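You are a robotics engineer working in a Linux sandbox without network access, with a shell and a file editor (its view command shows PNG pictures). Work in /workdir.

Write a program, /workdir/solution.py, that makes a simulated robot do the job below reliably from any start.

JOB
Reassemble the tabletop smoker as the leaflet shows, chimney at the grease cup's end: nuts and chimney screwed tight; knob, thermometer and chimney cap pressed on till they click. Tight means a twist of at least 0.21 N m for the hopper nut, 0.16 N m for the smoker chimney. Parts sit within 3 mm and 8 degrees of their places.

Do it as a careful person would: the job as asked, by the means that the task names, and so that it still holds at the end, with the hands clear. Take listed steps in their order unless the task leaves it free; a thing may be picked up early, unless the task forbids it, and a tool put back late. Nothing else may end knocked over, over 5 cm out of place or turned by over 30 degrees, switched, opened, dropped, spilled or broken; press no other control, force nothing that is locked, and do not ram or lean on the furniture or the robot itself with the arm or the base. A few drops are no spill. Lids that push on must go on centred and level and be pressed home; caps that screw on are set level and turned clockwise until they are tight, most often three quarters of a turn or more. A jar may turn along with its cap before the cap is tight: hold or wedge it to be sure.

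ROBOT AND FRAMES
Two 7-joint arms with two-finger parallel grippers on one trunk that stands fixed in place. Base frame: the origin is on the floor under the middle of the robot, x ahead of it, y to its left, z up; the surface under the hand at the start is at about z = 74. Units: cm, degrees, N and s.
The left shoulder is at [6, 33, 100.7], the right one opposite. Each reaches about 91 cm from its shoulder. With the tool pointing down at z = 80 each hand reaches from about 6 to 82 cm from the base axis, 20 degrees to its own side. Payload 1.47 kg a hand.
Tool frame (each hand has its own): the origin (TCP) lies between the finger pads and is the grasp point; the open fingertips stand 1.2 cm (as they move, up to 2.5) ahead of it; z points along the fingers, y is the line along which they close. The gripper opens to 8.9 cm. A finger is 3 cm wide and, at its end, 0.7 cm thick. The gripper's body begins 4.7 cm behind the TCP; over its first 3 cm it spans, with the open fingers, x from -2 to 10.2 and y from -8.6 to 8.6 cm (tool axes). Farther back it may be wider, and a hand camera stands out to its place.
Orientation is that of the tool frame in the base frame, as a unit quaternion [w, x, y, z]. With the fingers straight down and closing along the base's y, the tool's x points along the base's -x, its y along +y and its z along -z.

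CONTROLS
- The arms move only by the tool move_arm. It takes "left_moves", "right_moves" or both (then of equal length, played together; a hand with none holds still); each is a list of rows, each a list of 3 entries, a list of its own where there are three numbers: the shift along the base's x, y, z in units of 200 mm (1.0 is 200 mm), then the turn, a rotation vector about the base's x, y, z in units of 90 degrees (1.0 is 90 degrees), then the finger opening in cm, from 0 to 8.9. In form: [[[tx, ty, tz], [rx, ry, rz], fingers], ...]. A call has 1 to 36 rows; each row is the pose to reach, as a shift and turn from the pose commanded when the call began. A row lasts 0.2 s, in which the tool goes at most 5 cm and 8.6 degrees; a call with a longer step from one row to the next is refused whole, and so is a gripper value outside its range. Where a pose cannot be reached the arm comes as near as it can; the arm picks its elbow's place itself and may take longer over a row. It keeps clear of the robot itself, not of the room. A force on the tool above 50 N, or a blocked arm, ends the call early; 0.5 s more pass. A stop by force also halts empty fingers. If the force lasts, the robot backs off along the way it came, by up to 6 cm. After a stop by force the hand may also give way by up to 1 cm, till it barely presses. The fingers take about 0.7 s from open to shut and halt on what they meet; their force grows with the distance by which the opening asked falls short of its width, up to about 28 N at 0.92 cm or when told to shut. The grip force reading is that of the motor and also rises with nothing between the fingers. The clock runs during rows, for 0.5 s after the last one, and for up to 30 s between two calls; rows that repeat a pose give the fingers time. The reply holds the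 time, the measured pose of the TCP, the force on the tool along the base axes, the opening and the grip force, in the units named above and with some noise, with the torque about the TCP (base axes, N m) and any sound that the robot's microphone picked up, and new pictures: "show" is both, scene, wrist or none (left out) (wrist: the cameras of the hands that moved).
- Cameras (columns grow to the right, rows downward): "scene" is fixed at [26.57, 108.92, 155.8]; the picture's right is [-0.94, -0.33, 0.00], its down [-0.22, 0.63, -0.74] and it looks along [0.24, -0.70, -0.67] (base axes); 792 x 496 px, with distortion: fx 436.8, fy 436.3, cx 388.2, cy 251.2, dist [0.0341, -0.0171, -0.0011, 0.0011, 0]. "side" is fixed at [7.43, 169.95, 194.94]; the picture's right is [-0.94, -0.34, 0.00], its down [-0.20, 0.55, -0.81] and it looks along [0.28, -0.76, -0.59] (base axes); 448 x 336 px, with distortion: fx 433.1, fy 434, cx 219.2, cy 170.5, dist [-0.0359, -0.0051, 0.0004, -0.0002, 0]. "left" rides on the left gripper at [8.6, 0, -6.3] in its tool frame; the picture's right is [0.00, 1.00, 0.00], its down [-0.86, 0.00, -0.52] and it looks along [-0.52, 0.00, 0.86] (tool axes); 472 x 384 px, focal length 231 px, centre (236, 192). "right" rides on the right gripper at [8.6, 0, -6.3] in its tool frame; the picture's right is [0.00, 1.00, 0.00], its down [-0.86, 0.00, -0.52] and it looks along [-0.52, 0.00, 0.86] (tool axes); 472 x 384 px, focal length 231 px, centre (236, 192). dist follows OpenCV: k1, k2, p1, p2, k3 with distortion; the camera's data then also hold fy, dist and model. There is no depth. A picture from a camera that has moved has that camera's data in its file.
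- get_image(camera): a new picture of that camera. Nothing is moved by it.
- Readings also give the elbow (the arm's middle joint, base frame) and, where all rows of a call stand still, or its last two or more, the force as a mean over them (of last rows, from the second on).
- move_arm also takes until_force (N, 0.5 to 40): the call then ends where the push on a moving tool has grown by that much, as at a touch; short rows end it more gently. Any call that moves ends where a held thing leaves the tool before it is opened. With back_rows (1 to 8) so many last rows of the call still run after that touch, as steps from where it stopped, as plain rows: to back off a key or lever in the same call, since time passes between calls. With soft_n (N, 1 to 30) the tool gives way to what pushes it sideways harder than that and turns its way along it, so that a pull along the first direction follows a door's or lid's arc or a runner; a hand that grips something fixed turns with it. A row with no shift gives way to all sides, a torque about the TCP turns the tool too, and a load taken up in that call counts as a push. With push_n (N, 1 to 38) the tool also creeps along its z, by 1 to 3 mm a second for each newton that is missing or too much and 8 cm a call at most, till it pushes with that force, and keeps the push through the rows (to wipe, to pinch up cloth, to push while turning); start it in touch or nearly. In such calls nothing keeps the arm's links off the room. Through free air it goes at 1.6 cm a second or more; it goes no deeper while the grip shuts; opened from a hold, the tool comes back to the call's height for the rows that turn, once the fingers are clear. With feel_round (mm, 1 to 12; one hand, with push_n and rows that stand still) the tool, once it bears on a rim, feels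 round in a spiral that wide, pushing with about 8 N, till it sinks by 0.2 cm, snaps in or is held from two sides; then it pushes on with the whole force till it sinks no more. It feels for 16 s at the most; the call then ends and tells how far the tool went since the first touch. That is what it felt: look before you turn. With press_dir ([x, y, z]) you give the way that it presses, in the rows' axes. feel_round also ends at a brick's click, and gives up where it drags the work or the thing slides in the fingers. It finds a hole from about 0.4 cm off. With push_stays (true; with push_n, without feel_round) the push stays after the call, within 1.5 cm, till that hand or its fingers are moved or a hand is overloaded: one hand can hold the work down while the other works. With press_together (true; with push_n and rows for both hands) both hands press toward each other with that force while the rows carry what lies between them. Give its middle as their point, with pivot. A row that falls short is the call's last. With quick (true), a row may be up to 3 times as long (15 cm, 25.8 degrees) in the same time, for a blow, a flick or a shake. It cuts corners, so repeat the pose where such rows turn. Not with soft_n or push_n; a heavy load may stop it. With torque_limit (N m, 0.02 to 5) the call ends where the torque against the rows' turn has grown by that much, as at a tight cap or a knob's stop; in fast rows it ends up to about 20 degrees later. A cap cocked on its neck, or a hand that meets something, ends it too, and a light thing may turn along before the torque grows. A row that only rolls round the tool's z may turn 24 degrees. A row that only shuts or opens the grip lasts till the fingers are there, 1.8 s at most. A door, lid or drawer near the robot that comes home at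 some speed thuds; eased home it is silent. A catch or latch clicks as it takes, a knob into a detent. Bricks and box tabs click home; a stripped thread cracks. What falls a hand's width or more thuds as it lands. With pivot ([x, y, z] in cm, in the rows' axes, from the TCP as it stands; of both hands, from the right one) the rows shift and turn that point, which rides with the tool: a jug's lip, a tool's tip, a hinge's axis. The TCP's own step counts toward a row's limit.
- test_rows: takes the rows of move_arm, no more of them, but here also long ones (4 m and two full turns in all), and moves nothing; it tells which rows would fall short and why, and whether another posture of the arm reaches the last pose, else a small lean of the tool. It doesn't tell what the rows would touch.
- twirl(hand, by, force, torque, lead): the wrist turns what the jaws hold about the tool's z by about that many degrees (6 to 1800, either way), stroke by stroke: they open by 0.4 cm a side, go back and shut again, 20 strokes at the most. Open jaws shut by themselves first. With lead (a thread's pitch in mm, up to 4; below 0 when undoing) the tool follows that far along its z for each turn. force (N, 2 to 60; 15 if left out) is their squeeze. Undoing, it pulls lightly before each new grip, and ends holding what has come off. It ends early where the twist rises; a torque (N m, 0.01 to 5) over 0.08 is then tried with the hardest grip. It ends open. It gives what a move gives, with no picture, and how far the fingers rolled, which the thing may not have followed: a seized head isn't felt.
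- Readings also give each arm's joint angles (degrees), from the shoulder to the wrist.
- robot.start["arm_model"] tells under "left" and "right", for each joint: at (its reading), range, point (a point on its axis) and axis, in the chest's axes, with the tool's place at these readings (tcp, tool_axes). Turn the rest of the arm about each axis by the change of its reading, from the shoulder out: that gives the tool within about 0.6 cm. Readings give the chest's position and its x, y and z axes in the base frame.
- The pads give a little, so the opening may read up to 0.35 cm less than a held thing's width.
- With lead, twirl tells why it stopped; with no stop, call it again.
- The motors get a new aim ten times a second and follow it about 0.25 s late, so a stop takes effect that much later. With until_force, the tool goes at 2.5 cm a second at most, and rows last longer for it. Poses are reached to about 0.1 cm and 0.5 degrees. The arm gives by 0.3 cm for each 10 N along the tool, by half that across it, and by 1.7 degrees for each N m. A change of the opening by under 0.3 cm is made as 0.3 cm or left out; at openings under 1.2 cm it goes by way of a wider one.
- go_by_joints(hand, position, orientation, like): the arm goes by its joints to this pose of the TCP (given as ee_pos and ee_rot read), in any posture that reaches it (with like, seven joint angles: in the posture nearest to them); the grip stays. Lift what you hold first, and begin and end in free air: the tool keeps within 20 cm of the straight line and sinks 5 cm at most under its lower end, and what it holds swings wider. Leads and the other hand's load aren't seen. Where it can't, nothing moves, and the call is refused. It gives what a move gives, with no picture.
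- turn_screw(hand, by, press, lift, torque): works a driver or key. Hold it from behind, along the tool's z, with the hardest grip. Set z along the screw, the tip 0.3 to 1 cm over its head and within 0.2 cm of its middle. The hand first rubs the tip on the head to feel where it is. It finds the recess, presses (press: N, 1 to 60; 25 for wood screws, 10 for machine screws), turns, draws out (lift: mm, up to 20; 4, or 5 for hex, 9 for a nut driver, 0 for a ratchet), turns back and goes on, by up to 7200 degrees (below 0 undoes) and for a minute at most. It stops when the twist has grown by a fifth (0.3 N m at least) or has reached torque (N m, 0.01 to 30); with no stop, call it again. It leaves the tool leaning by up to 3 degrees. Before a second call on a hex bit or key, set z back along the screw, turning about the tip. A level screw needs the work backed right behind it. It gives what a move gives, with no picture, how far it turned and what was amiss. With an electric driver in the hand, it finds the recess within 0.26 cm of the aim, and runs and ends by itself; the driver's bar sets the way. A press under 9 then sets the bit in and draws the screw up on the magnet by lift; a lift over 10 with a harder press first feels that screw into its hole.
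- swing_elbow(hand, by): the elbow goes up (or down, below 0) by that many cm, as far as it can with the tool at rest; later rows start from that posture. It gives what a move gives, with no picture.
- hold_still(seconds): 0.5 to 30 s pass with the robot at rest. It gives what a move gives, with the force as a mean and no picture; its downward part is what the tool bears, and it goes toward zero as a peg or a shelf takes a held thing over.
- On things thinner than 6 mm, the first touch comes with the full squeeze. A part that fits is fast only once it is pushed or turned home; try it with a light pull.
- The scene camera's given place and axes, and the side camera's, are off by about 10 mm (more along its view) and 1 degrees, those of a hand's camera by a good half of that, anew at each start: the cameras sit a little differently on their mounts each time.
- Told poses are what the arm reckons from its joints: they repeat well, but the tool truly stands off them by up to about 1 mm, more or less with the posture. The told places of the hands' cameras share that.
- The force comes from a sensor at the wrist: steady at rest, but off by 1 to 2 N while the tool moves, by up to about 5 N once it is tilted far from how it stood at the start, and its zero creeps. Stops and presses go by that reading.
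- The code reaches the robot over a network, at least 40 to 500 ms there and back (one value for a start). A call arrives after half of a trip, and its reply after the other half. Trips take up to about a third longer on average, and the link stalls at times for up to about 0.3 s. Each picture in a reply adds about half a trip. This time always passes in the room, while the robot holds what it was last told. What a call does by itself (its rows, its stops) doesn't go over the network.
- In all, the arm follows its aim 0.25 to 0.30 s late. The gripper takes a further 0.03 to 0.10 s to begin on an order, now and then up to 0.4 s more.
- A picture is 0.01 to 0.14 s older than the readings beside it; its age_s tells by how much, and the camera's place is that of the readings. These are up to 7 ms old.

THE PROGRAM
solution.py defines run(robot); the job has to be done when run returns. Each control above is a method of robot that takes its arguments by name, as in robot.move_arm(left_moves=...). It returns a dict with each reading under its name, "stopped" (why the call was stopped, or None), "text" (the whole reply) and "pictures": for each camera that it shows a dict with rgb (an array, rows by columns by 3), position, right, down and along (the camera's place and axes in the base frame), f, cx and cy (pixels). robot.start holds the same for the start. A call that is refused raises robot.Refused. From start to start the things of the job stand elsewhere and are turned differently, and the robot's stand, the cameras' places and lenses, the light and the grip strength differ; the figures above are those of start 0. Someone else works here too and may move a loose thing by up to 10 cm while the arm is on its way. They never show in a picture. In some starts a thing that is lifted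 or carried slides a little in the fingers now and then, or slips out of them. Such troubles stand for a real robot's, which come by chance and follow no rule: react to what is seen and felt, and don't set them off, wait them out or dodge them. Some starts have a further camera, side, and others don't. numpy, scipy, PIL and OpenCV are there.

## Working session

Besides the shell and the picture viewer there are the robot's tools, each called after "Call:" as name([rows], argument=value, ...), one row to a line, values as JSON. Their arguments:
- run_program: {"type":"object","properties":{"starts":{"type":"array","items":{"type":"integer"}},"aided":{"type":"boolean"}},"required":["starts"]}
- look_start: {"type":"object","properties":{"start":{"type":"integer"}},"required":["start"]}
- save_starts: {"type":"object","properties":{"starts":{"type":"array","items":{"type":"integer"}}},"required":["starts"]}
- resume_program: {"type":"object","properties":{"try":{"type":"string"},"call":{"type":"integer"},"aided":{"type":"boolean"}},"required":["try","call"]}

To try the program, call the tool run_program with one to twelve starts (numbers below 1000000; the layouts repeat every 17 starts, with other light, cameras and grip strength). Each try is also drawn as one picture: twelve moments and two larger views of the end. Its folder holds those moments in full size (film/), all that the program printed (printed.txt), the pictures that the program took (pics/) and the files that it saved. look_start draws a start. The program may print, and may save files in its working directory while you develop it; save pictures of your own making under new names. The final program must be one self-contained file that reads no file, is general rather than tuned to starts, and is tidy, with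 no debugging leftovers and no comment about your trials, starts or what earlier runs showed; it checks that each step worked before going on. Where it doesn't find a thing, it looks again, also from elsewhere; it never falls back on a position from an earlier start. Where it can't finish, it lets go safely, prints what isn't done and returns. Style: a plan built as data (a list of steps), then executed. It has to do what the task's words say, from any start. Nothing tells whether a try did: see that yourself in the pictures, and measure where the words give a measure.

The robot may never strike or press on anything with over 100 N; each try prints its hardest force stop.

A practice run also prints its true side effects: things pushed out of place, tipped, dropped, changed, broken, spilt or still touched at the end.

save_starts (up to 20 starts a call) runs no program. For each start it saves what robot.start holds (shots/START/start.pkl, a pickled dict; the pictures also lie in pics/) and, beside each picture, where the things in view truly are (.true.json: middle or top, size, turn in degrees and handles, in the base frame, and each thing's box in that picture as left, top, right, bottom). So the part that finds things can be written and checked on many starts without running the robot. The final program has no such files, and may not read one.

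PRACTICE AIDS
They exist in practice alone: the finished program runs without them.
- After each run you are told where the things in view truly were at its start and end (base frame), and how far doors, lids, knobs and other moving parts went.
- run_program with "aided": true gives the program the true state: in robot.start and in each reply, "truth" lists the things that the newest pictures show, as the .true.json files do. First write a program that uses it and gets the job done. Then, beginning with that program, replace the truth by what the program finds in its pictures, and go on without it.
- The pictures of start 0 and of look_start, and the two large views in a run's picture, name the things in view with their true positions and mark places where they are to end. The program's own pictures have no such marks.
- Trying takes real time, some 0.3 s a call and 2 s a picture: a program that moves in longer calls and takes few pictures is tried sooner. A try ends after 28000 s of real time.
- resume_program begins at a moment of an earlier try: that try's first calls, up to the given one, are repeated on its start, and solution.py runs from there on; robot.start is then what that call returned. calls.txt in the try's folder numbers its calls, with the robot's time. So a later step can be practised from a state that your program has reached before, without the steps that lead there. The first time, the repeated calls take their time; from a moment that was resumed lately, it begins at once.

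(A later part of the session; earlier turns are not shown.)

```bash
cd /workdir; cat src/40_see.py
```

```text
# ---------------------------------------------------------------- pictures

def colour_classes(tones):
    """How much each pixel looks like each colour; tones are log RGB relative to the table's wood."""
    light = (tones[..., 0] + tones[..., 1] + tones[..., 2]) / 3
    warm = (tones[..., 0] - tones[..., 2]) / 0.36
    reddish = tones[..., 0] - tones[..., 1] - 0.11 * warm
    wood = ramp(np.abs(warm), 0.45, 0.2) * ramp(np.abs(reddish), 0.1, 0.05) * ramp(light, -0.85, -0.55)
    red, blue = ramp(reddish, 0.06, 0.16), ramp(warm, -1.6, -2.2)
    grey = ramp(warm, -0.2, -0.5) * (1 - blue) * (1 - red)
    dark = np.maximum(ramp(light, -0.25, -0.6) * (1 - red) * (1 - blue), grey * ramp(light, 0.1, -0.25))
    return np.stack([np.maximum(wood, blue), grey * ramp(light, -1.2, -0.7), dark, red,
                     ramp(warm, 0.4, 0.9) * (1 - red), blue, grey * ramp(light, -0.1, 0.15)], -1)


def sample(image, pixels, kind=cv2.INTER_LINEAR):
    """The image's values at an array of pixel positions."""
    flat = np.clip(pixels.reshape(len(pixels), -1, 2), -9, 999).astype(np.float32)
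    values = cv2.remap(image, flat, None, kind, borderMode=cv2.BORDER_REPLICATE)
    return values.reshape(pixels.shape[:-1] + image.shape[2:])


class View:
    """A wrist camera's picture, with the camera's place."""

    def __init__(self, arm):
        picture = arm.reply["pictures"][arm.side]
        axes = Rotation.from_matrix(np.array([picture[k] for k in ("right", "down", "along")]).T).as_matrix()
        self.arm, self.tool, self.gap, self.rgb = arm, arm.pose, arm.gap, picture["rgb"]
        self.told = frame(picture["position"], axes)
        self.focal, self.centre = picture["f"], np.array([picture["cx"], picture["cy"]]) - 0.5
        self.update()

    def update(self):
        """Apply the arm's present idea of the camera's mount."""
        self.pose = self.told @ self.arm.mount
        self.eye, self.back = self.pose[:3, 3], inverse(self.pose)
        self.clear = np.zeros(self.rgb.shape[:2], np.uint8)
        self.clear[3:-3, 3:-3] = 1
        for _, rings in hand(self.gap, 0.12):
            corners = self.pixels(carry(self.tool, rings.reshape(-1, 3)))
            cv2.fillConvexPoly(self.clear, cv2.convexHull(np.clip(corners, -3000, 3000).astype(np.int32)), 0)

    def pixels(self, points):
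        local = carry(self.back, points)
        return local[..., :2] / np.maximum(local[..., 2:], 0.5) * self.focal + self.centre

    def shows(self, points, blockers=()):
        """Which points are in the picture, behind neither the fingers nor one of the (solid, pose) blockers."""
        seen = sample(self.clear, self.pixels(points), cv2.INTER_NEAREST) > 0
        rays = unit(points - self.eye)
        for solid, pose in blockers if seen.any() else ():
            middle = carry(pose, solid.middle) - self.eye
            near = seen & (middle @ middle - (rays @ middle) ** 2 < solid.bound ** 2)
            if near.any():
                back = inverse(pose)
                seen[near] = ~solid.hides(carry(back, self.eye), carry(back, points[near]))
        return seen

    def tones(self):
        return cv2.LUT(self.rgb, np.log(np.arange(256.0) + 4).astype(np.float32)) - self.arm.wood

    def flat(self, image, corner, cell, size):
        """The image drawn onto a level grid with rows along x and columns along y."""
        lens = np.array([[self.focal, 0, self.centre[0]], [0, self.focal, self.centre[1]], [0, 0, 1]])
        grid = np.array([[0, cell, corner[0]], [cell, 0, corner[1]], [0, 0, corner[2]], [0, 0, 1]])
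        flags = cv2.INTER_LINEAR | cv2.WARP_INVERSE_MAP
        return cv2.warpPerspective(image, lens @ self.back[:3] @ grid, size[::-1], flags=flags)


def wood_tone(views):
    """Log RGB of the table's wood as one camera sees it."""
    tones = np.concatenate([np.log(cv2.blur(view.rgb, (3, 3))[view.clear > 0][::11] + 4.0) for view in views])
    hues, middle = tones[:, [0, 2]] - tones[:, 1:2], np.array([0.11, -0.25])
    for width in (0.12, 0.08, 0.05):
        wooden = (np.linalg.norm(hues - middle, axis=1) < width) & (tones[:, 1] > np.percentile(tones[:, 1], 35))
        middle = np.median(hues[wooden], 0)
    return (np.median(tones[wooden, 1]) + np.array([middle[0], 0, middle[1]])).astype(np.float32)


def mount_from_features(views):
    """The camera's offset on its mount that makes the rays to matched features meet."""
    finder, rays, marks, pairs = cv2.SIFT_create(contrastThreshold=0.015), [], [], []
    for view in views:
        grey = (255 * (cv2.cvtColor(view.rgb, cv2.COLOR_RGB2GRAY) / 255) ** 0.7).astype(np.uint8)
        spots, found = finder.detectAndCompute(grey, cv2.erode(view.clear, np.ones((15, 15))))
        spots = (np.array([spot.pt for spot in spots]).reshape(-1, 2) - 0.25 - view.centre) / view.focal
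        rays.append(np.c_[spots, np.ones(len(spots))])
        marks.append(np.sqrt(found / found.sum(1, keepdims=True)) if len(spots) > 2 else None)
    for i, j in itertools.combinations([k for k, found in enumerate(marks) if found is not None], 2):
        distance = np.sqrt(np.maximum(2 - 2 * marks[i] @ marks[j].T, 0))
        best, ranked = distance.argmin(1), np.sort(distance, 1)
        good = (ranked[:, 0] < 0.75 * ranked[:, 1]) & (distance.argmin(0)[best] == np.arange(len(best)))
        pairs += [(i, j, rays[i][k], rays[j][best[k]]) for k in np.flatnonzero(good)]
    first, second, rays_a, rays_b = map(np.array, zip(*pairs))
    told = np.array([view.told for view in views])

    def meeting(change):
        poses = told @ nudged(np.eye(4), change)
        a, b, base = poses[first, :3, :3], poses[second, :3, :3], poses[second, :3, 3] - poses[first, :3, 3]
        ray_a, ray_b = np.einsum("nij,nj->ni", a, rays_a), np.einsum("nij,nj->ni", b, rays_b)
        line_a = np.einsum("nji,nj->ni", a, np.cross(base, ray_b))
        line_b = np.einsum("nji,nj->ni", b, np.cross(base, ray_a))
        miss = (rays_a * line_a).sum(1) / np.linalg.norm(np.c_[line_a[:, :2], line_b[:, :2]], axis=1)
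        normal = np.cross(ray_a, ray_b)
        depth = (np.cross(base, ray_b) * normal).sum(1) / (normal * normal).sum(1)
        return miss * views[0].focal, poses[first, 2, 3] + depth * ray_a[:, 2], depth

    change = np.zeros(6)
    miss, height, depth = meeting(change)
    sound = (np.abs(miss) < 16) & (depth > 5) & (np.abs(height - TABLE - 12) < 18)
    for scale in (4, 2, 1, 0.5):
        change = least_squares(lambda c: np.r_[meeting(c)[0][sound], 0.7 * c], change, loss="cauchy", f_scale=scale).x
    return nudged(np.eye(4), change)


# ---------------------------------------------------------------- fitting a solid to edges

def outline_in(view, solid, pose, blockers):
    """The points of a solid's outline that a picture shows, and the outline's direction there."""
    if view.shows(carry(pose, solid.probes)).any():
        spacing = length(carry(pose, solid.middle) - view.eye) / 130 * max(1, solid.radius / 5) ** 0.7
        points, along = solid.outline_points(carry(inverse(pose), view.eye), spacing)
        if len(points):
            seen = view.shows(carry(pose, points), blockers)
            return carry(pose, points[seen]), along[seen] @ pose[:3, :3].T
    return np.zeros((0, 3)), np.zeros((0, 3))


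def pad_edges(view):
    """Points on the edges of the finger pads that stand out against the table, and the edges' direction."""
    corner = np.array([-1.5, view.gap / 2 + 0.025, fingertip(view.gap) - 0.05])
    along = np.repeat([[1, 0, 0], [0, 0, -1]], 12, 0)
    points = corner + along * np.tile(np.linspace(0.4, 2.6, 12), 2)[:, None]
    return carry(view.tool, np.r_[points, points * [1, -1, 1]]), np.r_[along, along] @ view.tool[:3, :3].T


def edge_profiles(view, points, along, origin, reach):
    """For points on an outline: the contrast across it in half pixels, and the pixels per shift and turn."""
    steps = np.arange(-reach - 1, reach + 1.01, 0.5)
    if not len(points):
        return np.zeros((0, len(steps) - 2)), np.zeros((0, 6))
    pixels = view.pixels(points)
    tangent = unit(view.pixels(points + 0.05 * along) - pixels)
    normal = tangent[:, ::-1] * [-1, 1]
    strips = pixels[:, None, None] + steps[:, None, None] * normal[:, None, None]
    strips = strips + np.array([[-1], [0], [1]]) * tangent[:, None, None]
    profile = (sample(view.rgb, strips, cv2.INTER_CUBIC) / np.float32(255)).mean(2) ** 0.8
    profile += 1.5 * (profile - profile.mean(2, keepdims=True))
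    rates = np.stack([((view.pixels(points + 0.01 * axis) - pixels) * normal).sum(1) / 0.01 for axis in np.eye(3)], 1)
    return (np.linalg.norm(profile[:, 2:] - profile[:, :-2], axis=2),
            np.c_[rates, np.radians(np.cross(points - origin, rates))])


def solid_profiles(views, solid, pose, reach, blockers):
    each = [edge_profiles(view, *outline_in(view, solid, pose, blockers), pose[:3, 3], reach) for view in views]
    return tuple(map(np.concatenate, zip(*each)))


def nearest_edges(contrast, rates):
    """For each profile: the pixels to the likeliest edge and its weight; the rates pass through."""
    before, middle, after = contrast[:, :-2], contrast[:, 1:-1], contrast[:, 2:]
    reach = (middle.shape[1] + 1) / 4
    steps = np.arange(middle.shape[1]) / 2 - reach + 0.5
    appeal = np.sqrt(middle) * (middle >= after) * (middle > before) * np.exp(-0.5 * (steps / (0.6 * reach)) ** 2)
    best = np.arange(len(rates)), appeal.argmax(1)
    before, middle, after = before[best], middle[best], after[best]
    misses = steps[best[1]] + 0.25 * (before - after) / np.minimum(before - 2 * middle + after, -1e-6)
    weights = (appeal[best] > 0) * middle ** 2 / (middle ** 2 + 0.05 ** 2)
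    return misses * (weights > 0), weights, rates


def lock_on(solid, pose, views, freedom, blockers, reach):
    """Of many trial steps, in units of the expected spread, the one that puts the outline on the most contrast."""
    contrast, rates = solid_profiles(views, solid, pose, reach, blockers)
    best = np.zeros(freedom.shape[1])
    if len(rates) < 10:
        return best
    contrast, rates = thinned(350, contrast / (contrast + 0.1), (2 * rates @ freedom).astype(np.float32))
    contrast[:, [0, -1]] = contrast.mean()
    starts = np.arange(len(rates)) * contrast.shape[1]
    dice = np.random.default_rng(0).standard_normal((1500, len(best))).astype(np.float32)

    def worth(trials):
        places = np.clip(trials.astype(np.float32) @ rates.T + (2 * reach + 1.5), 0, contrast.shape[1] - 1)
        return contrast.ravel()[places.astype(np.int32) + starts].mean(1) - 0.003 * (trials ** 2).sum(1)

    trials = dice
    for width in (0.3, 0.1):
        leaders = trials[np.argsort(worth(trials))[-8:]]
        trials = np.r_[leaders, (leaders + width * dice[:400].reshape(50, 8, -1)).reshape(400, -1)]
    return trials[worth(trials).argmax()].astype(float)


def robust_step(rates, misses, weights, reach, so_far):
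    """Least squares that discounts stray edges; the unknowns are in units of their expected spread."""
    step = np.zeros(rates.shape[1])
    for _ in range(5):
        trust = weights / (1 + ((misses - rates @ step) / (0.3 * reach)) ** 2) / reach ** 2
        step = np.linalg.solve(rates.T @ (rates * trust[:, None]) + np.eye(len(step)), rates.T @ (trust * misses) - so_far)
    return step


def spread(shift=(0, 0, 0), turns=(0, 0, 0), axes=np.eye(3), lever=(0, 0, 0)):
    """The expected shifts and turns of a pose, as columns; the lever leads from the turns' pivot to its origin."""
    sizes, modes = np.r_[shift, turns], np.kron(np.eye(2), axes)
    modes[:3, 3:] = np.radians(np.cross(axes.T, lever)).T
    return (modes * sizes)[:, sizes > 0]


def fit(solid, pose, views, freedom, blockers=(), search=14):
    """The pose that lays the solid's outline on the pictures' edges, and the share of the outline that has an edge."""
    so_far = lock_on(solid, pose, views, freedom, blockers, search) if search else np.zeros(freedom.shape[1])
    pose = nudged(pose, freedom @ so_far)
    for reach in (3, 2, 1.5):
        misses, weights, rates = nearest_edges(*solid_profiles(views, solid, pose, reach, blockers))
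        step = robust_step(rates @ freedom, misses, weights, reach, so_far)
        pose, so_far = nudged(pose, freedom @ step), so_far + step
    left = misses - rates @ freedom @ step
    return pose, float((weights * np.exp(-0.5 * (left / 0.6) ** 2)).sum() / (len(left) + 8))


# ---------------------------------------------------------------- searching the table

class Chart:
    """Several pictures merged into plans of the table at any height: colours and the direction of edges."""

    def __init__(self, views, low, high, cell):
        self.low, self.cell, self.layers, self.views = np.array(low, float), cell, {}, views
        self.size = tuple(int(n) for n in np.ceil((np.array(high) - low) / cell))
        self.free = np.ones(self.size, bool)

    def layer(self, height):
        if height not in self.layers:
            total, weight = np.zeros(self.size + (9,), np.float32), np.full(self.size, 0.05, np.float32)
            for view in self.views:
                above = view.eye[2] - height
                centre = (view.eye[:2] - self.low) / self.cell
                low = np.clip(centre - 1.3 * above / self.cell, 0, self.size).astype(int)
                high = np.clip(centre + 1.3 * above / self.cell, 0, self.size).astype(int)
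                if min(high - low) < 3:
                    continue
                grid = [*(self.low + low * self.cell), height], self.cell, tuple((high - low).tolist())
                tones = view.flat(cv2.GaussianBlur(view.tones(), (0, 0), 0.4 * self.cell * view.focal / above), *grid)
                x, y = (np.arange(low[k], high[k], dtype=np.float32) - np.float32(centre[k]) for k in (0, 1))
                steep = 1 / (1 + (x[:, None] ** 2 + y ** 2) * np.float32(self.cell / above) ** 2) ** 3
                steep *= cv2.erode(view.flat(view.clear, *grid), np.ones((3, 3)))
                dx, dy = (cv2.Sobel(tones, cv2.CV_32F, k, 1 - k, scale=0.25) for k in (0, 1))
                xx, yy, xy = (np.einsum("ijk,ijk->ij", a, b) for a, b in ((dx, dx), (dy, dy), (dx, dy)))
                edges = np.stack([xx - yy, 2 * xy], -1) / (xx + yy + 0.06)[..., None]
                part = slice(low[0], high[0]), slice(low[1], high[1])
                total[part] += steep[..., None] * np.concatenate([colour_classes(tones), edges], -1)
                weight[part] += steep
            total /= weight[..., None]
            total[~self.free] = 0.6 * np.eye(9)[WOOD]
            self.layers[height] = (total * 127).astype(np.int8).transpose(2, 0, 1).copy()
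        return self.layers[height]

    def tally(self, points, channels, factors):
        """For each cell the weighted sum of the layers at these points, taken from that cell."""
        total = np.zeros(self.size, np.float32)
        rows, columns = self.size
        for (x, y, z), channel, factor in zip(points, channels, factors):
            i, j = int(round(x / self.cell)), int(round(y / self.cell))
            if abs(i) < rows and abs(j) < columns:
                layer = self.layer(TABLE + round((z - TABLE) / (2.5 * self.cell)) * 2.5 * self.cell)[channel]
                total[max(-i, 0):rows - i, max(-j, 0):columns - j] += (
                    np.float32(factor / 127) * layer[max(i, 0):rows + i, max(j, 0):columns + j])
        return total

    def places(self):
        return self.low + self.cell * np.stack(np.indices(self.size), -1)

    def inside(self, polygon):
        """Which cells lie in a polygon."""
        corners = np.round((np.asarray(polygon)[:, :2] - self.low) / self.cell)[:, ::-1].astype(np.int32)
        return cv2.fillPoly(np.zeros(self.size, np.uint8), [corners], 1) > 0

    def candidates(self, solid, rest, period, where):
        """The likeliest (score, pose) pairs, in the given cells, of a solid that rests in the given way."""
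        (edges, along), (skin, colours), ground = plan_marks(solid, rest)
        extent = np.linalg.norm(edges[:, :2], axis=1).max()
        best, yaws = np.full(self.size, -9, np.float32), np.zeros(self.size)
        for yaw in np.arange(0, period, np.degrees(1.6 * self.cell / extent)) if period else [0]:
            pose = at(0, 0, TABLE, yaw)
            twice = np.radians(2 * yaw) + 2 * np.arctan2(along[:, 1], along[:, 0])
            score = self.tally(carry(pose, np.r_[edges, edges]), np.repeat([7, 8], len(edges)),
                               -np.r_[np.cos(twice), np.sin(twice)] / len(edges))
            score += 0.25
            score *= 0.1 + self.tally(carry(pose, skin), colours, np.full(len(skin), 1 / len(skin)))
            score *= 0.4 + self.tally(carry(pose, ground), [WOOD] * len(ground), np.full(len(ground), 1 / len(ground)))
            yaws[score > best], best = yaw, np.maximum(best, score)
        apart = np.ones((5 + 2 * int(min(extent, 5) / 3 / self.cell),) * 2)
        peaks = np.argwhere(where & (best == cv2.dilate(best * where, apart)))
        peaks = peaks[np.argsort(-best[tuple(peaks.T)])[:10]]
        return [(float(best[i, j]), at(*(self.low + self.cell * np.array([i, j])), TABLE, yaws[i, j]) @ rest) for i, j in peaks]


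def score_of(guess):
    return guess[0]


def thinned(count, *arrays):
    keep = np.unique((np.arange(count) * 0.618034 % 1 * len(arrays[0])).astype(int))
    return [array[keep] for array in arrays]


def footprint(solid, pose):
    return cv2.convexHull(carry(pose, solid.vertices)[:, :2].astype(np.float32))[:, 0]


def plan_marks(solid, rest):
    """What a solid at rest shows from above: points on its edges, on its skin and on the table around it."""
    eye = carry(inverse(rest), 400 * UP)
    edges, along = solid.outline_points(eye, solid.radius / 25)
    skin, colours = solid.surface_points(300)
    seen = ~solid.hides(eye, skin, 0.02)
    rim = footprint(solid, rest) @ np.eye(2, 3)
    ground = np.concatenate([np.linspace(a, b, 1 + int(length(b - a) / 0.4), False) for a, b in zip(rim, np.roll(rim, 1, 0))])
    low, seen = edges[:, 2] < 14, seen & (skin[:, 2] < 14)
    return (thinned(70, carry(rest, edges[low]), along[low] @ rest[:3, :3].T), thinned(24, carry(rest, skin[seen]), colours[seen]),
            thinned(20, ground + unit(ground - ground.mean(0)) * (0.8 + solid.radius / 15))[0])


def colour_match(solid, pose, views, blockers=()):
    """How well the pictures show the solid's colours at this pose."""
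    skin, colours = solid.surface_points(120)
    matches = [np.zeros(3)]
    for view in views:
        seen = view.shows(carry(pose, skin), blockers) & ~solid.hides(carry(inverse(pose), view.eye), skin, 0.02)
        if seen.any():
            tones = np.log(sample(view.rgb, view.pixels(carry(pose, skin[seen]))) + 4.0) - view.arm.wood
            classes = colour_classes(tones)
            classes[:, STEEL] = np.maximum(classes[:, STEEL], 0.5 * classes[:, [WOOD, DARK]].max(1))
            matches.append(classes[np.arange(len(tones)), colours[seen]])
    return float(np.concatenate(matches).mean())


def best_views(views, solid, pose, count, blockers=()):
    """The pictures that show most of a solid, from near by and from above."""
    points = carry(pose, solid.probes)
    worth = [view.shows(points, blockers).mean() * (view.eye[2] - pose[2, 3]) / length(view.eye - pose[:3, 3]) ** 2
             for view in views]
    return [views[k] for k in np.argsort(worth)[::-1][:count] if worth[k] > 0.4 * max(worth)]


def camera_rates(view, pose, rates):
    """From the pixels per shift and turn of a solid: those per shift and turn of the camera, in its own axes."""
    turning = rates[:, 3:] + np.radians(np.cross(pose[:3, 3] - view.eye, rates[:, :3]))
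    return -np.c_[rates[:, :3] @ view.pose[:3, :3], turning @ view.pose[:3, :3]]
```

```bash
cd /workdir; cat src/50_scene.py
```

```text
# ---------------------------------------------------------------- what lies where

WORKSPACE = (10, -85), (125, 95)
SEARCH_ORDER = (["smoker", "hood"],
                ["pan", "grate", "grate", "hopper", "cover", "guard", "baffle", "cradle", "stand"],
                ["leaflet"],
                ["nut", "nut", "motor", "fan", "knob", "cup", "pot", "plate", "cap", "thermometer", "chimney"],
                ["auger"])
FIXTURES = ("leaflet", "cradle", "stand")
Guess = namedtuple("Guess", "score pose kind askew")


class Thing:
    def __init__(self, kind, pose):
        self.kind, self.solid, self.pose = kind, SOLIDS[kind], pose
        self.lost = self.fallen = self.askew = self.seated = self.slid = False
        self.shunned, self.bound_for = [], None
        # While it is held: the arm, the kind of pinch, the tool's pose in the plain frame, the thing's own pose in
        # that frame, and how it appeared in the tool's frame when it was gripped.
        self.holder = self.pinch = self.grip = self.spin = self.seen = None

    @property
    def hold(self):
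        """The held thing's pose in the tool's frame."""
        return inverse(self.grip) @ self.spin

    @property
    def middle(self):
        return carry(self.pose, self.solid.middle)

    @property
    def plain_pose(self):
        """The pose without the spin about a round thing's axis, which makes no difference to a grip."""
        if self.kind == "auger":
            side = unit(np.cross(UP, self.pose[:3, 0]))
            return frame(self.pose[:3, 3], np.array([self.pose[:3, 0], side, np.cross(self.pose[:3, 0], side)]).T)
        if self.kind in ROUND:
            axis = self.pose[:3, 2]
            side = unit(np.cross(UP, axis) if 15 < tilt_of(self.pose) < 165 else np.cross(axis, [1, 0, 0]))
            return frame(self.pose[:3, 3], np.array([np.cross(side, axis), side, axis]).T)
        return self.pose

    def covers(self, point):
        return cv2.pointPolygonTest(footprint(self.solid, self.pose), tuple(map(float, point[:2])), False) > 0


def resting_freedom(kind, pose, scale=1.0, askew=False):
    """How a thing at rest may differ from a pose; the auger may lean on its cradle and slip along its thread."""
    solid = SOLIDS[kind]
    shift, lever = scale * min(0.2 + solid.radius / 25, 0.7), pose[:3, 3] - carry(pose, solid.middle)
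    angle = min(np.degrees(shift / solid.radius), 6)
    if kind == "auger":
        return np.c_[spread([shift] * 3, (0, 5 * scale, 3 * scale), turn([0, 0, yaw_of(pose)])),
                     np.kron([1, 200], pose[:3, 0]) * shift]
    if askew:
        return spread([shift] * 3, [1.3 * angle] * 3, lever=lever)
    return spread((shift, shift, 0), (0, 0, angle), lever=lever)


def between_ends(pose, views, blockers):
    """The auger's pose, screwed along its thread to where the pictures show the ends of its shaft."""
    shifts, window = np.arange(-3, 3, 0.02), np.r_[np.linspace(0.2, 1, 30), np.linspace(-1, -0.2, 30)]
    steps = np.zeros(len(shifts))
    for view, k in itertools.product(views, SIGNS):
        end, axis = carry(pose, [4.93 * k, 0, 0]), pose[:3, 0]
        sight = end - view.eye
        points = end - 0.3 * np.sign(k * axis @ sight) * unit(sight - axis * (axis @ sight)) + shifts[:, None] * axis
        steel = colour_classes(sample(view.tones(), view.pixels(points)))[:, STEEL]
        seen = np.convolve(view.shows(points, blockers), np.ones(len(window)), "same") == len(window)
        steps += k * seen * np.convolve(steel, window[::-1], "same")
    return nudged(pose, np.kron([1, 200], pose[:3, 0]) * shifts[(steps - 0.5 * np.abs(shifts)).argmax()])


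def pin_match(pose, views, blockers):
    """How well the pictures show the chimney's pin, which tells its ends apart."""
    pin, matches = np.linspace(7, 8.3, 8)[:, None] * UP, [np.zeros(2)]
    for view in views:
        hidden = SOLIDS["chimney"].hides(carry(inverse(pose), view.eye), pin, 0.7)
        steel = colour_classes(sample(view.tones(), view.pixels(carry(pose, pin))))[:, STEEL]
        matches.append(steel[view.shows(carry(pose, pin), blockers) & ~hidden])
    return np.concatenate(matches).mean()


def square_fan(pose, before):
    """A fan on its face looks the same in four ways; gives the one that is nearest to how it was before."""
    turns = [frame(2.78 * UP, turn([0, a, 0]) @ turn([0, 0, b])) @ at(z=-2.78) for a in range(0, 360, 90) for b in (0, 180)]
    corners = SOLIDS["fan"].vertices
    return min((pose @ way for way in turns), key=lambda way: length((carry(way, corners) - carry(before, corners))[corners[:, 2] < 1, :2]))


class Relief:
    """The heights of things on a grid, as they are and widened by three margins."""
    CELL = 0.25
    EXACT, CLOSE, NEAR, FAR = range(4)

    def __init__(self, placed):
        self.size = (np.subtract(*WORKSPACE[::-1]) / self.CELL).astype(int)
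        heights = np.full(self.size.prod(), TABLE, np.float32)
        for solid, pose in placed:
            points = carry(pose, solid.dust)
            points = points[np.argsort(points[:, 2])]
            cells = self.cells(points)
            heights[cells] = np.maximum(heights[cells], points[:, 2])
        discs = [cv2.getStructuringElement(cv2.MORPH_ELLIPSE, (n, n)) for n in (1, 5, 11, 23)]
        self.maps = [cv2.dilate(heights.reshape(self.size), disc).ravel() for disc in discs]

    def cells(self, points):
        i, j = (np.clip((points[..., k] - WORKSPACE[0][k]) / self.CELL, 0, self.size[k] - 1).astype(np.int32) for k in (0, 1))
        return i * self.size[1] + j

    def depths(self, tools, body):
        """For each margin and each pose, how deep the body's points lie under the heights."""
        result = [np.zeros((4, 0))]
        for k in range(0, len(tools), 200):
            some = tools[k:k + 200].astype(np.float32)
            points = body @ some[:, :3, :3].transpose(0, 2, 1) + some[:, None, :3, 3]
            cells = self.cells(points)
            result.append([(heights[cells] - points[..., 2]).max(1) for heights in self.maps])
        return np.concatenate(result, 1)

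    def forearm_depth(self, arm, tools):
        share = np.linspace(0, 0.6, 14)[:, None]
        points = arm.wrist(tools)[:, None] * (1 - share) + arm.shoulder * share
        return (self.maps[self.FAR][self.cells(points)] + 6.5 - points[..., 2]).max(1)


def merit(guess):
    """A guess's score, less what its freedom to tilt or an unusual posture may have gained it by chance."""
    return guess.score - 0.08 * guess.askew - 0.03 * (guess.kind not in ("auger", "chimney") and tilt_of(guess.pose) > 30)


def chart_cell(kind):
    radius = SOLIDS[kind].radius
    return 0.3 if radius < 5.5 else 0.5 if radius < 12 else 0.9


class Scene:
    def __init__(self):
        self.things, self.table, self.level = [], None, TABLE

    def all(self, kind):
        return [thing for thing in self.things if thing.kind == kind]

    def standing(self, *but):
        return [thing for thing in self.things if thing not in but and not thing.holder and not thing.lost]

    def blockers(self, *but):
        return [(thing.solid, thing.pose) for thing in self.standing(*but)]

    def find_table(self, views):
        chart = Chart(views, *WORKSPACE, 0.5)
        wood = (chart.layer(TABLE)[WOOD] - chart.layer(TABLE)[BLUE] > 90).astype(np.uint8)
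        wood = cv2.morphologyEx(wood, cv2.MORPH_OPEN, np.ones((5, 5)))
        _, labels, sizes, _ = cv2.connectedComponentsWithStats(wood)
        cells = np.argwhere((sizes[:, cv2.CC_STAT_AREA] > 150)[labels] & (wood > 0))
        self.table = cv2.boxPoints(cv2.minAreaRect((chart.low + chart.cell * cells).astype(np.float32)))

    def judge(self, kind, pose, views, but=None, askew=False):
        """Fit a thing near a pose, and tell how convincing that is."""
        solid, blockers = SOLIDS[kind], self.blockers(but)
        views = best_views(views, solid, pose, 3, blockers)
        if not views:
            return Guess(0.0, pose, kind, askew)
        for _ in range(2 if askew or kind in ("auger", "leaflet") else 1):
            pose, edges = fit(solid, pose, views, resting_freedom(kind, pose, 1, askew), blockers)
        score = edges * (0.3 + 0.7 * colour_match(solid, pose, views, blockers))
        if kind == "chimney" and tilt_of(pose) > 60:
            score *= 0.7 + 0.45 * pin_match(pose, views, blockers)
        return Guess(score, pose, kind, askew)

    def polish(self, guess, views, but=None):
        """Start the fit again from poses round about, for as long as that makes it better."""
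        for _ in range(4 if guess.score < 0.6 else 0):
            steps = resting_freedom(guess.kind, guess.pose, 1, guess.askew).T
            best = max((self.judge(guess.kind, nudged(guess.pose, k * step), views, but, guess.askew)
                        for step in steps for k in (3, -3)), key=score_of)
            if best.score < guess.score + 0.02:
                break
            guess = best
        return guess

    def search(self, kinds, views, low, high, but=None, fallen=False):
        """Look for things of these kinds where no other thing is; gives the best explanation, thing by thing."""
        charts, guesses = {}, []
        for kind in sorted(set(kinds)):
            cell = chart_cell(kind)
            if cell not in charts:
                charts[cell] = chart = Chart(views, low, high, cell)
                chart.free = cv2.dilate(chart.inside(self.table).astype(np.uint8), np.ones((3, 3))) > 0
                for thing in self.standing(but):
                    if thing.kind != "cradle":
                        chart.free &= ~chart.inside(footprint(thing.solid, thing.pose))
            for pattern, (rest, period) in itertools.product(PATTERNS[kind], RESTS[kind] + FALLEN.get(kind, []) * fallen):
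                found = charts[cell].candidates(pattern, rest, period, charts[cell].free)
                poses = [pose for score, pose in found if score > 0.4 * found[0][0]]
                if kind in ALIKE and (fallen or period == 360 or kind == "auger"):
                    poses += [pose @ ALIKE[kind] for pose in poses]
                guesses += [self.judge(kind, pose, views, but) for pose in poses]
        wanted, result = list(kinds), []
        taken = [thing for thing in self.standing(but) if thing.kind not in ("cradle", "stand")]
        for guess in sorted(guesses, key=merit, reverse=True):
            thing = Thing(guess.kind, guess.pose)
            if guess.kind in wanted and guess.score > 0.15 and not any(t.covers(thing.middle) or thing.covers(t.middle) for t in taken):
                wanted.remove(guess.kind)
                taken.append(thing)
                result.append(self.polish(guess, views, but))
        return result

    def search_on_top(self, thing, views, low, high):
        """Look for a thing that has come to lie on or against other things."""
        chart, relief = Chart(views, low, high, chart_cell(thing.kind)), Relief(self.blockers(thing))
        support = relief.maps[Relief.CLOSE if thing.solid.radius < 3.5 else Relief.NEAR][relief.cells(chart.places())] - TABLE
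        steps, counts = np.unique(np.round(support / 0.7), return_counts=True)
        found = []
        for step in steps[np.argsort(-counts)[:9]]:
            where = (np.round(support / 0.7) == step) & chart.inside(self.table)
            for rest, period in RESTS[thing.kind] + FALLEN.get(thing.kind, []) if where.any() else ():
                found += chart.candidates(thing.solid, at(z=np.median(support[where])) @ rest, period, where)[:2]
        poses = [pose for _, pose in sorted(found, key=score_of)[-14:]]
        poses += [pose @ ALIKE[thing.kind] for pose in poses if thing.kind in ALIKE]
        guesses = [self.judge(thing.kind, pose, views, thing, True) for pose in poses]
        twins = [other.middle for other in self.standing(thing) if other.kind == thing.kind]
        guesses = [guess for guess in guesses if all(length(carry(guess.pose, thing.solid.middle) - twin) > 1.2 for twin in twins)]
        return [self.polish(guess, views, thing) for guess in sorted(guesses, key=merit)[-2:]]

    def in_seat(self, thing, views):
        """How convincingly the pictures show a part in the seat that it was bound for."""
        guess = self.judge(thing.kind, thing.bound_for, views, thing)
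        found, wanted = (Thing(thing.kind, pose).plain_pose for pose in (guess.pose, thing.bound_for))
        LOG.note("CHECK", thing.kind, "%.2f" % guess.score, (found[:3, 3] - wanted[:3, 3]).round(2), turn_between(wanted, found).round(1))
        return guess._replace(score=guess.score * close_to(found, wanted, 0.4 if thing.kind != "auger" else 1.0, 6))

    def find_again(self, thing, views, low, high, least):
        """Look for a thing within these bounds; tells whether it was seen with at least this merit."""
        found = self.search([thing.kind], views, low, high, thing, True)
        in_seat = thing.bound_for is not None and self.in_seat(thing, views)
        if in_seat:
            found.append(in_seat._replace(score=in_seat.score * 1.15))
        if max(map(merit, found), default=0) < 0.55:
            found += self.search_on_top(thing, views, low, high)
            if in_seat:
                found.append(self.polish(self.judge(thing.kind, thing.bound_for, views, thing, True), views, thing))
        LOG.note("FIND", thing.kind, [(round(g.score, 2), g.pose[:3, 3].round(1), round(tilt_of(g.pose)), g.askew) for g in found])
        best = max(found, key=merit, default=None)
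        if not best or merit(best) < least:
            return False
        thing.seated = bool(in_seat) and best.pose is in_seat.pose
        thing.pose = square_fan(best.pose, thing.pose) if thing.kind == "fan" and tilt_of(best.pose) > 45 else best.pose
        thing.askew, thing.lost, thing.fallen = best.askew, False, True
        return True

    def review(self, views, point, radius):
        """Look for the loose parts round a point that are no longer seen in their places."""
        for thing in self.standing():
            loose = not thing.seated and thing.kind not in FIXTURES + ("smoker",)
            if loose and length(thing.middle - point) < radius + thing.solid.radius:
                if self.judge(thing.kind, thing.pose, views, thing, thing.askew).score < 0.25:
                    reach = 8 + thing.solid.radius
                    self.find_again(thing, views, thing.middle[:2] - reach, thing.middle[:2] + reach, 0.45)

    def refine(self, thing, views):
        """Fit a thing anew in pictures from close by; tells whether it is there."""
        kind, blockers = thing.kind, self.blockers(thing)
        guess = self.polish(self.judge(kind, thing.pose, views, thing, thing.askew), views, thing)
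        others = []
        if thing.solid.radius < 5.5 and not thing.askew:
            others = self.search([kind], views, thing.middle[:2] - 9, thing.middle[:2] + 9, thing, thing.fallen and guess.score < 0.4)
        if kind in ALIKE and (thing.fallen or tilt_of(thing.pose) > 60):
            others.append(self.judge(kind, guess.pose @ ALIKE[kind], views, thing, thing.askew))
        LOG.note("OTHERS", [(round(g.score, 2), round(tilt_of(g.pose))) for g in others])
        guess = max([guess] + [other._replace(score=other.score - 0.06) for other in others], key=score_of)
        freedom = np.c_[resting_freedom(kind, guess.pose, 0.5, thing.askew), spread((0, 0, 0.04))]
        pose, _ = fit(thing.solid, guess.pose, views, freedom, blockers, 0)
        if kind == "auger" and not thing.askew:
            pose = between_ends(pose, views, blockers)
        LOG.note("REFINE", kind, "score %.2f" % guess.score, "moved", (pose[:3, 3] - thing.pose[:3, 3]).round(2), "at", carry(pose, thing.solid.middle).round(2), "tilt %.0f" % tilt_of(pose))
        if guess.score > 0.3:
            thing.pose = square_fan(pose, thing.pose) if kind == "fan" and tilt_of(pose) > 45 else pose
        return guess.score > 0.3

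    def survey(self, views):
        """Find all things afresh; tells whether the smoker and every part were seen well."""
        self.find_table(views)
        self.things, doubts = [], 0
        for kinds in SEARCH_ORDER:
            found = self.search(kinds, views, self.table.min(0) - 6, self.table.max(0) + 6)
            LOG.note("FOUND", [(g.kind, round(g.score, 2)) for g in found])
            self.things += [Thing(guess.kind, guess.pose) for guess in found]
            doubts += sum(kind not in FIXTURES for kind in kinds)
            doubts -= sum(guess.kind not in FIXTURES and guess.score > 0.29 for guess in found)
        return not doubts

    def blind_spot(self, views, low, high, tried):
        """The place on the table, within the bounds, that the pictures show worst."""
        chart, relief = Chart([], low, high, 3.0), Relief(self.blockers())
        places = chart.places().reshape(-1, 2)
        points = np.c_[places, relief.maps[Relief.EXACT][relief.cells(places)] + 0.5]
        shown = np.zeros(len(points))
        for view in views:
            shown += view.shows(points, self.blockers()) * unit(view.eye - points)[:, 2] ** 4
        for point in tried:
            shown += ramp(np.linalg.norm(points - point, axis=1), 12, 4)
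        need = np.exp(-2 * shown).reshape(chart.size) * chart.inside(self.table) * (points[:, 2] < TABLE + 22).reshape(chart.size)
        return points[cv2.GaussianBlur(need, (0, 0), 1.7, borderType=cv2.BORDER_CONSTANT).argmax()]

    def adjust(self, views, arms):
        """Refine the cameras' mounts and the poses of all things together."""
        things = [thing for thing in self.things if thing.kind not in FIXTURES + ("auger",)]
        so_far = np.zeros(13 + 3 * len(things))
        for reach in (4, 3, 2, 1.5, 1.2):
            rows = []
            for view, (k, thing) in itertools.product(views, enumerate(things + [None])):
                if thing:
                    pose, found = thing.pose, solid_profiles([view], thing.solid, thing.pose, reach, self.blockers(thing))
                else:
                    pose, found = view.tool, edge_profiles(view, *pad_edges(view), view.tool[:3, 3], reach)
                misses, weights, rates = nearest_edges(*found)
                whole, first = np.zeros((len(misses), len(so_far)), np.float32), 6 * arms.index(view.arm)
                whole[:, first:first + 6] = camera_rates(view, pose, rates)
                if thing:
                    whole[:, [13 + 3 * k, 14 + 3 * k, 12, 15 + 3 * k]] = rates[:, [0, 1, 2, 5]]
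                rows.append((whole, misses, weights))
            step = robust_step(*map(np.concatenate, zip(*rows)), reach, so_far)
            so_far += step
            for k, arm in enumerate(arms):
                arm.mount = arm.mount @ nudged(np.eye(4), step[6 * k:6 * k + 6])
            for thing, (x, y, yaw) in zip(things, step[13:].reshape(-1, 3)):
                thing.pose = nudged(thing.pose, np.array([x, y, step[12], 0, 0, yaw]))
            self.level += step[12]
            for view in views:
                view.update()
```

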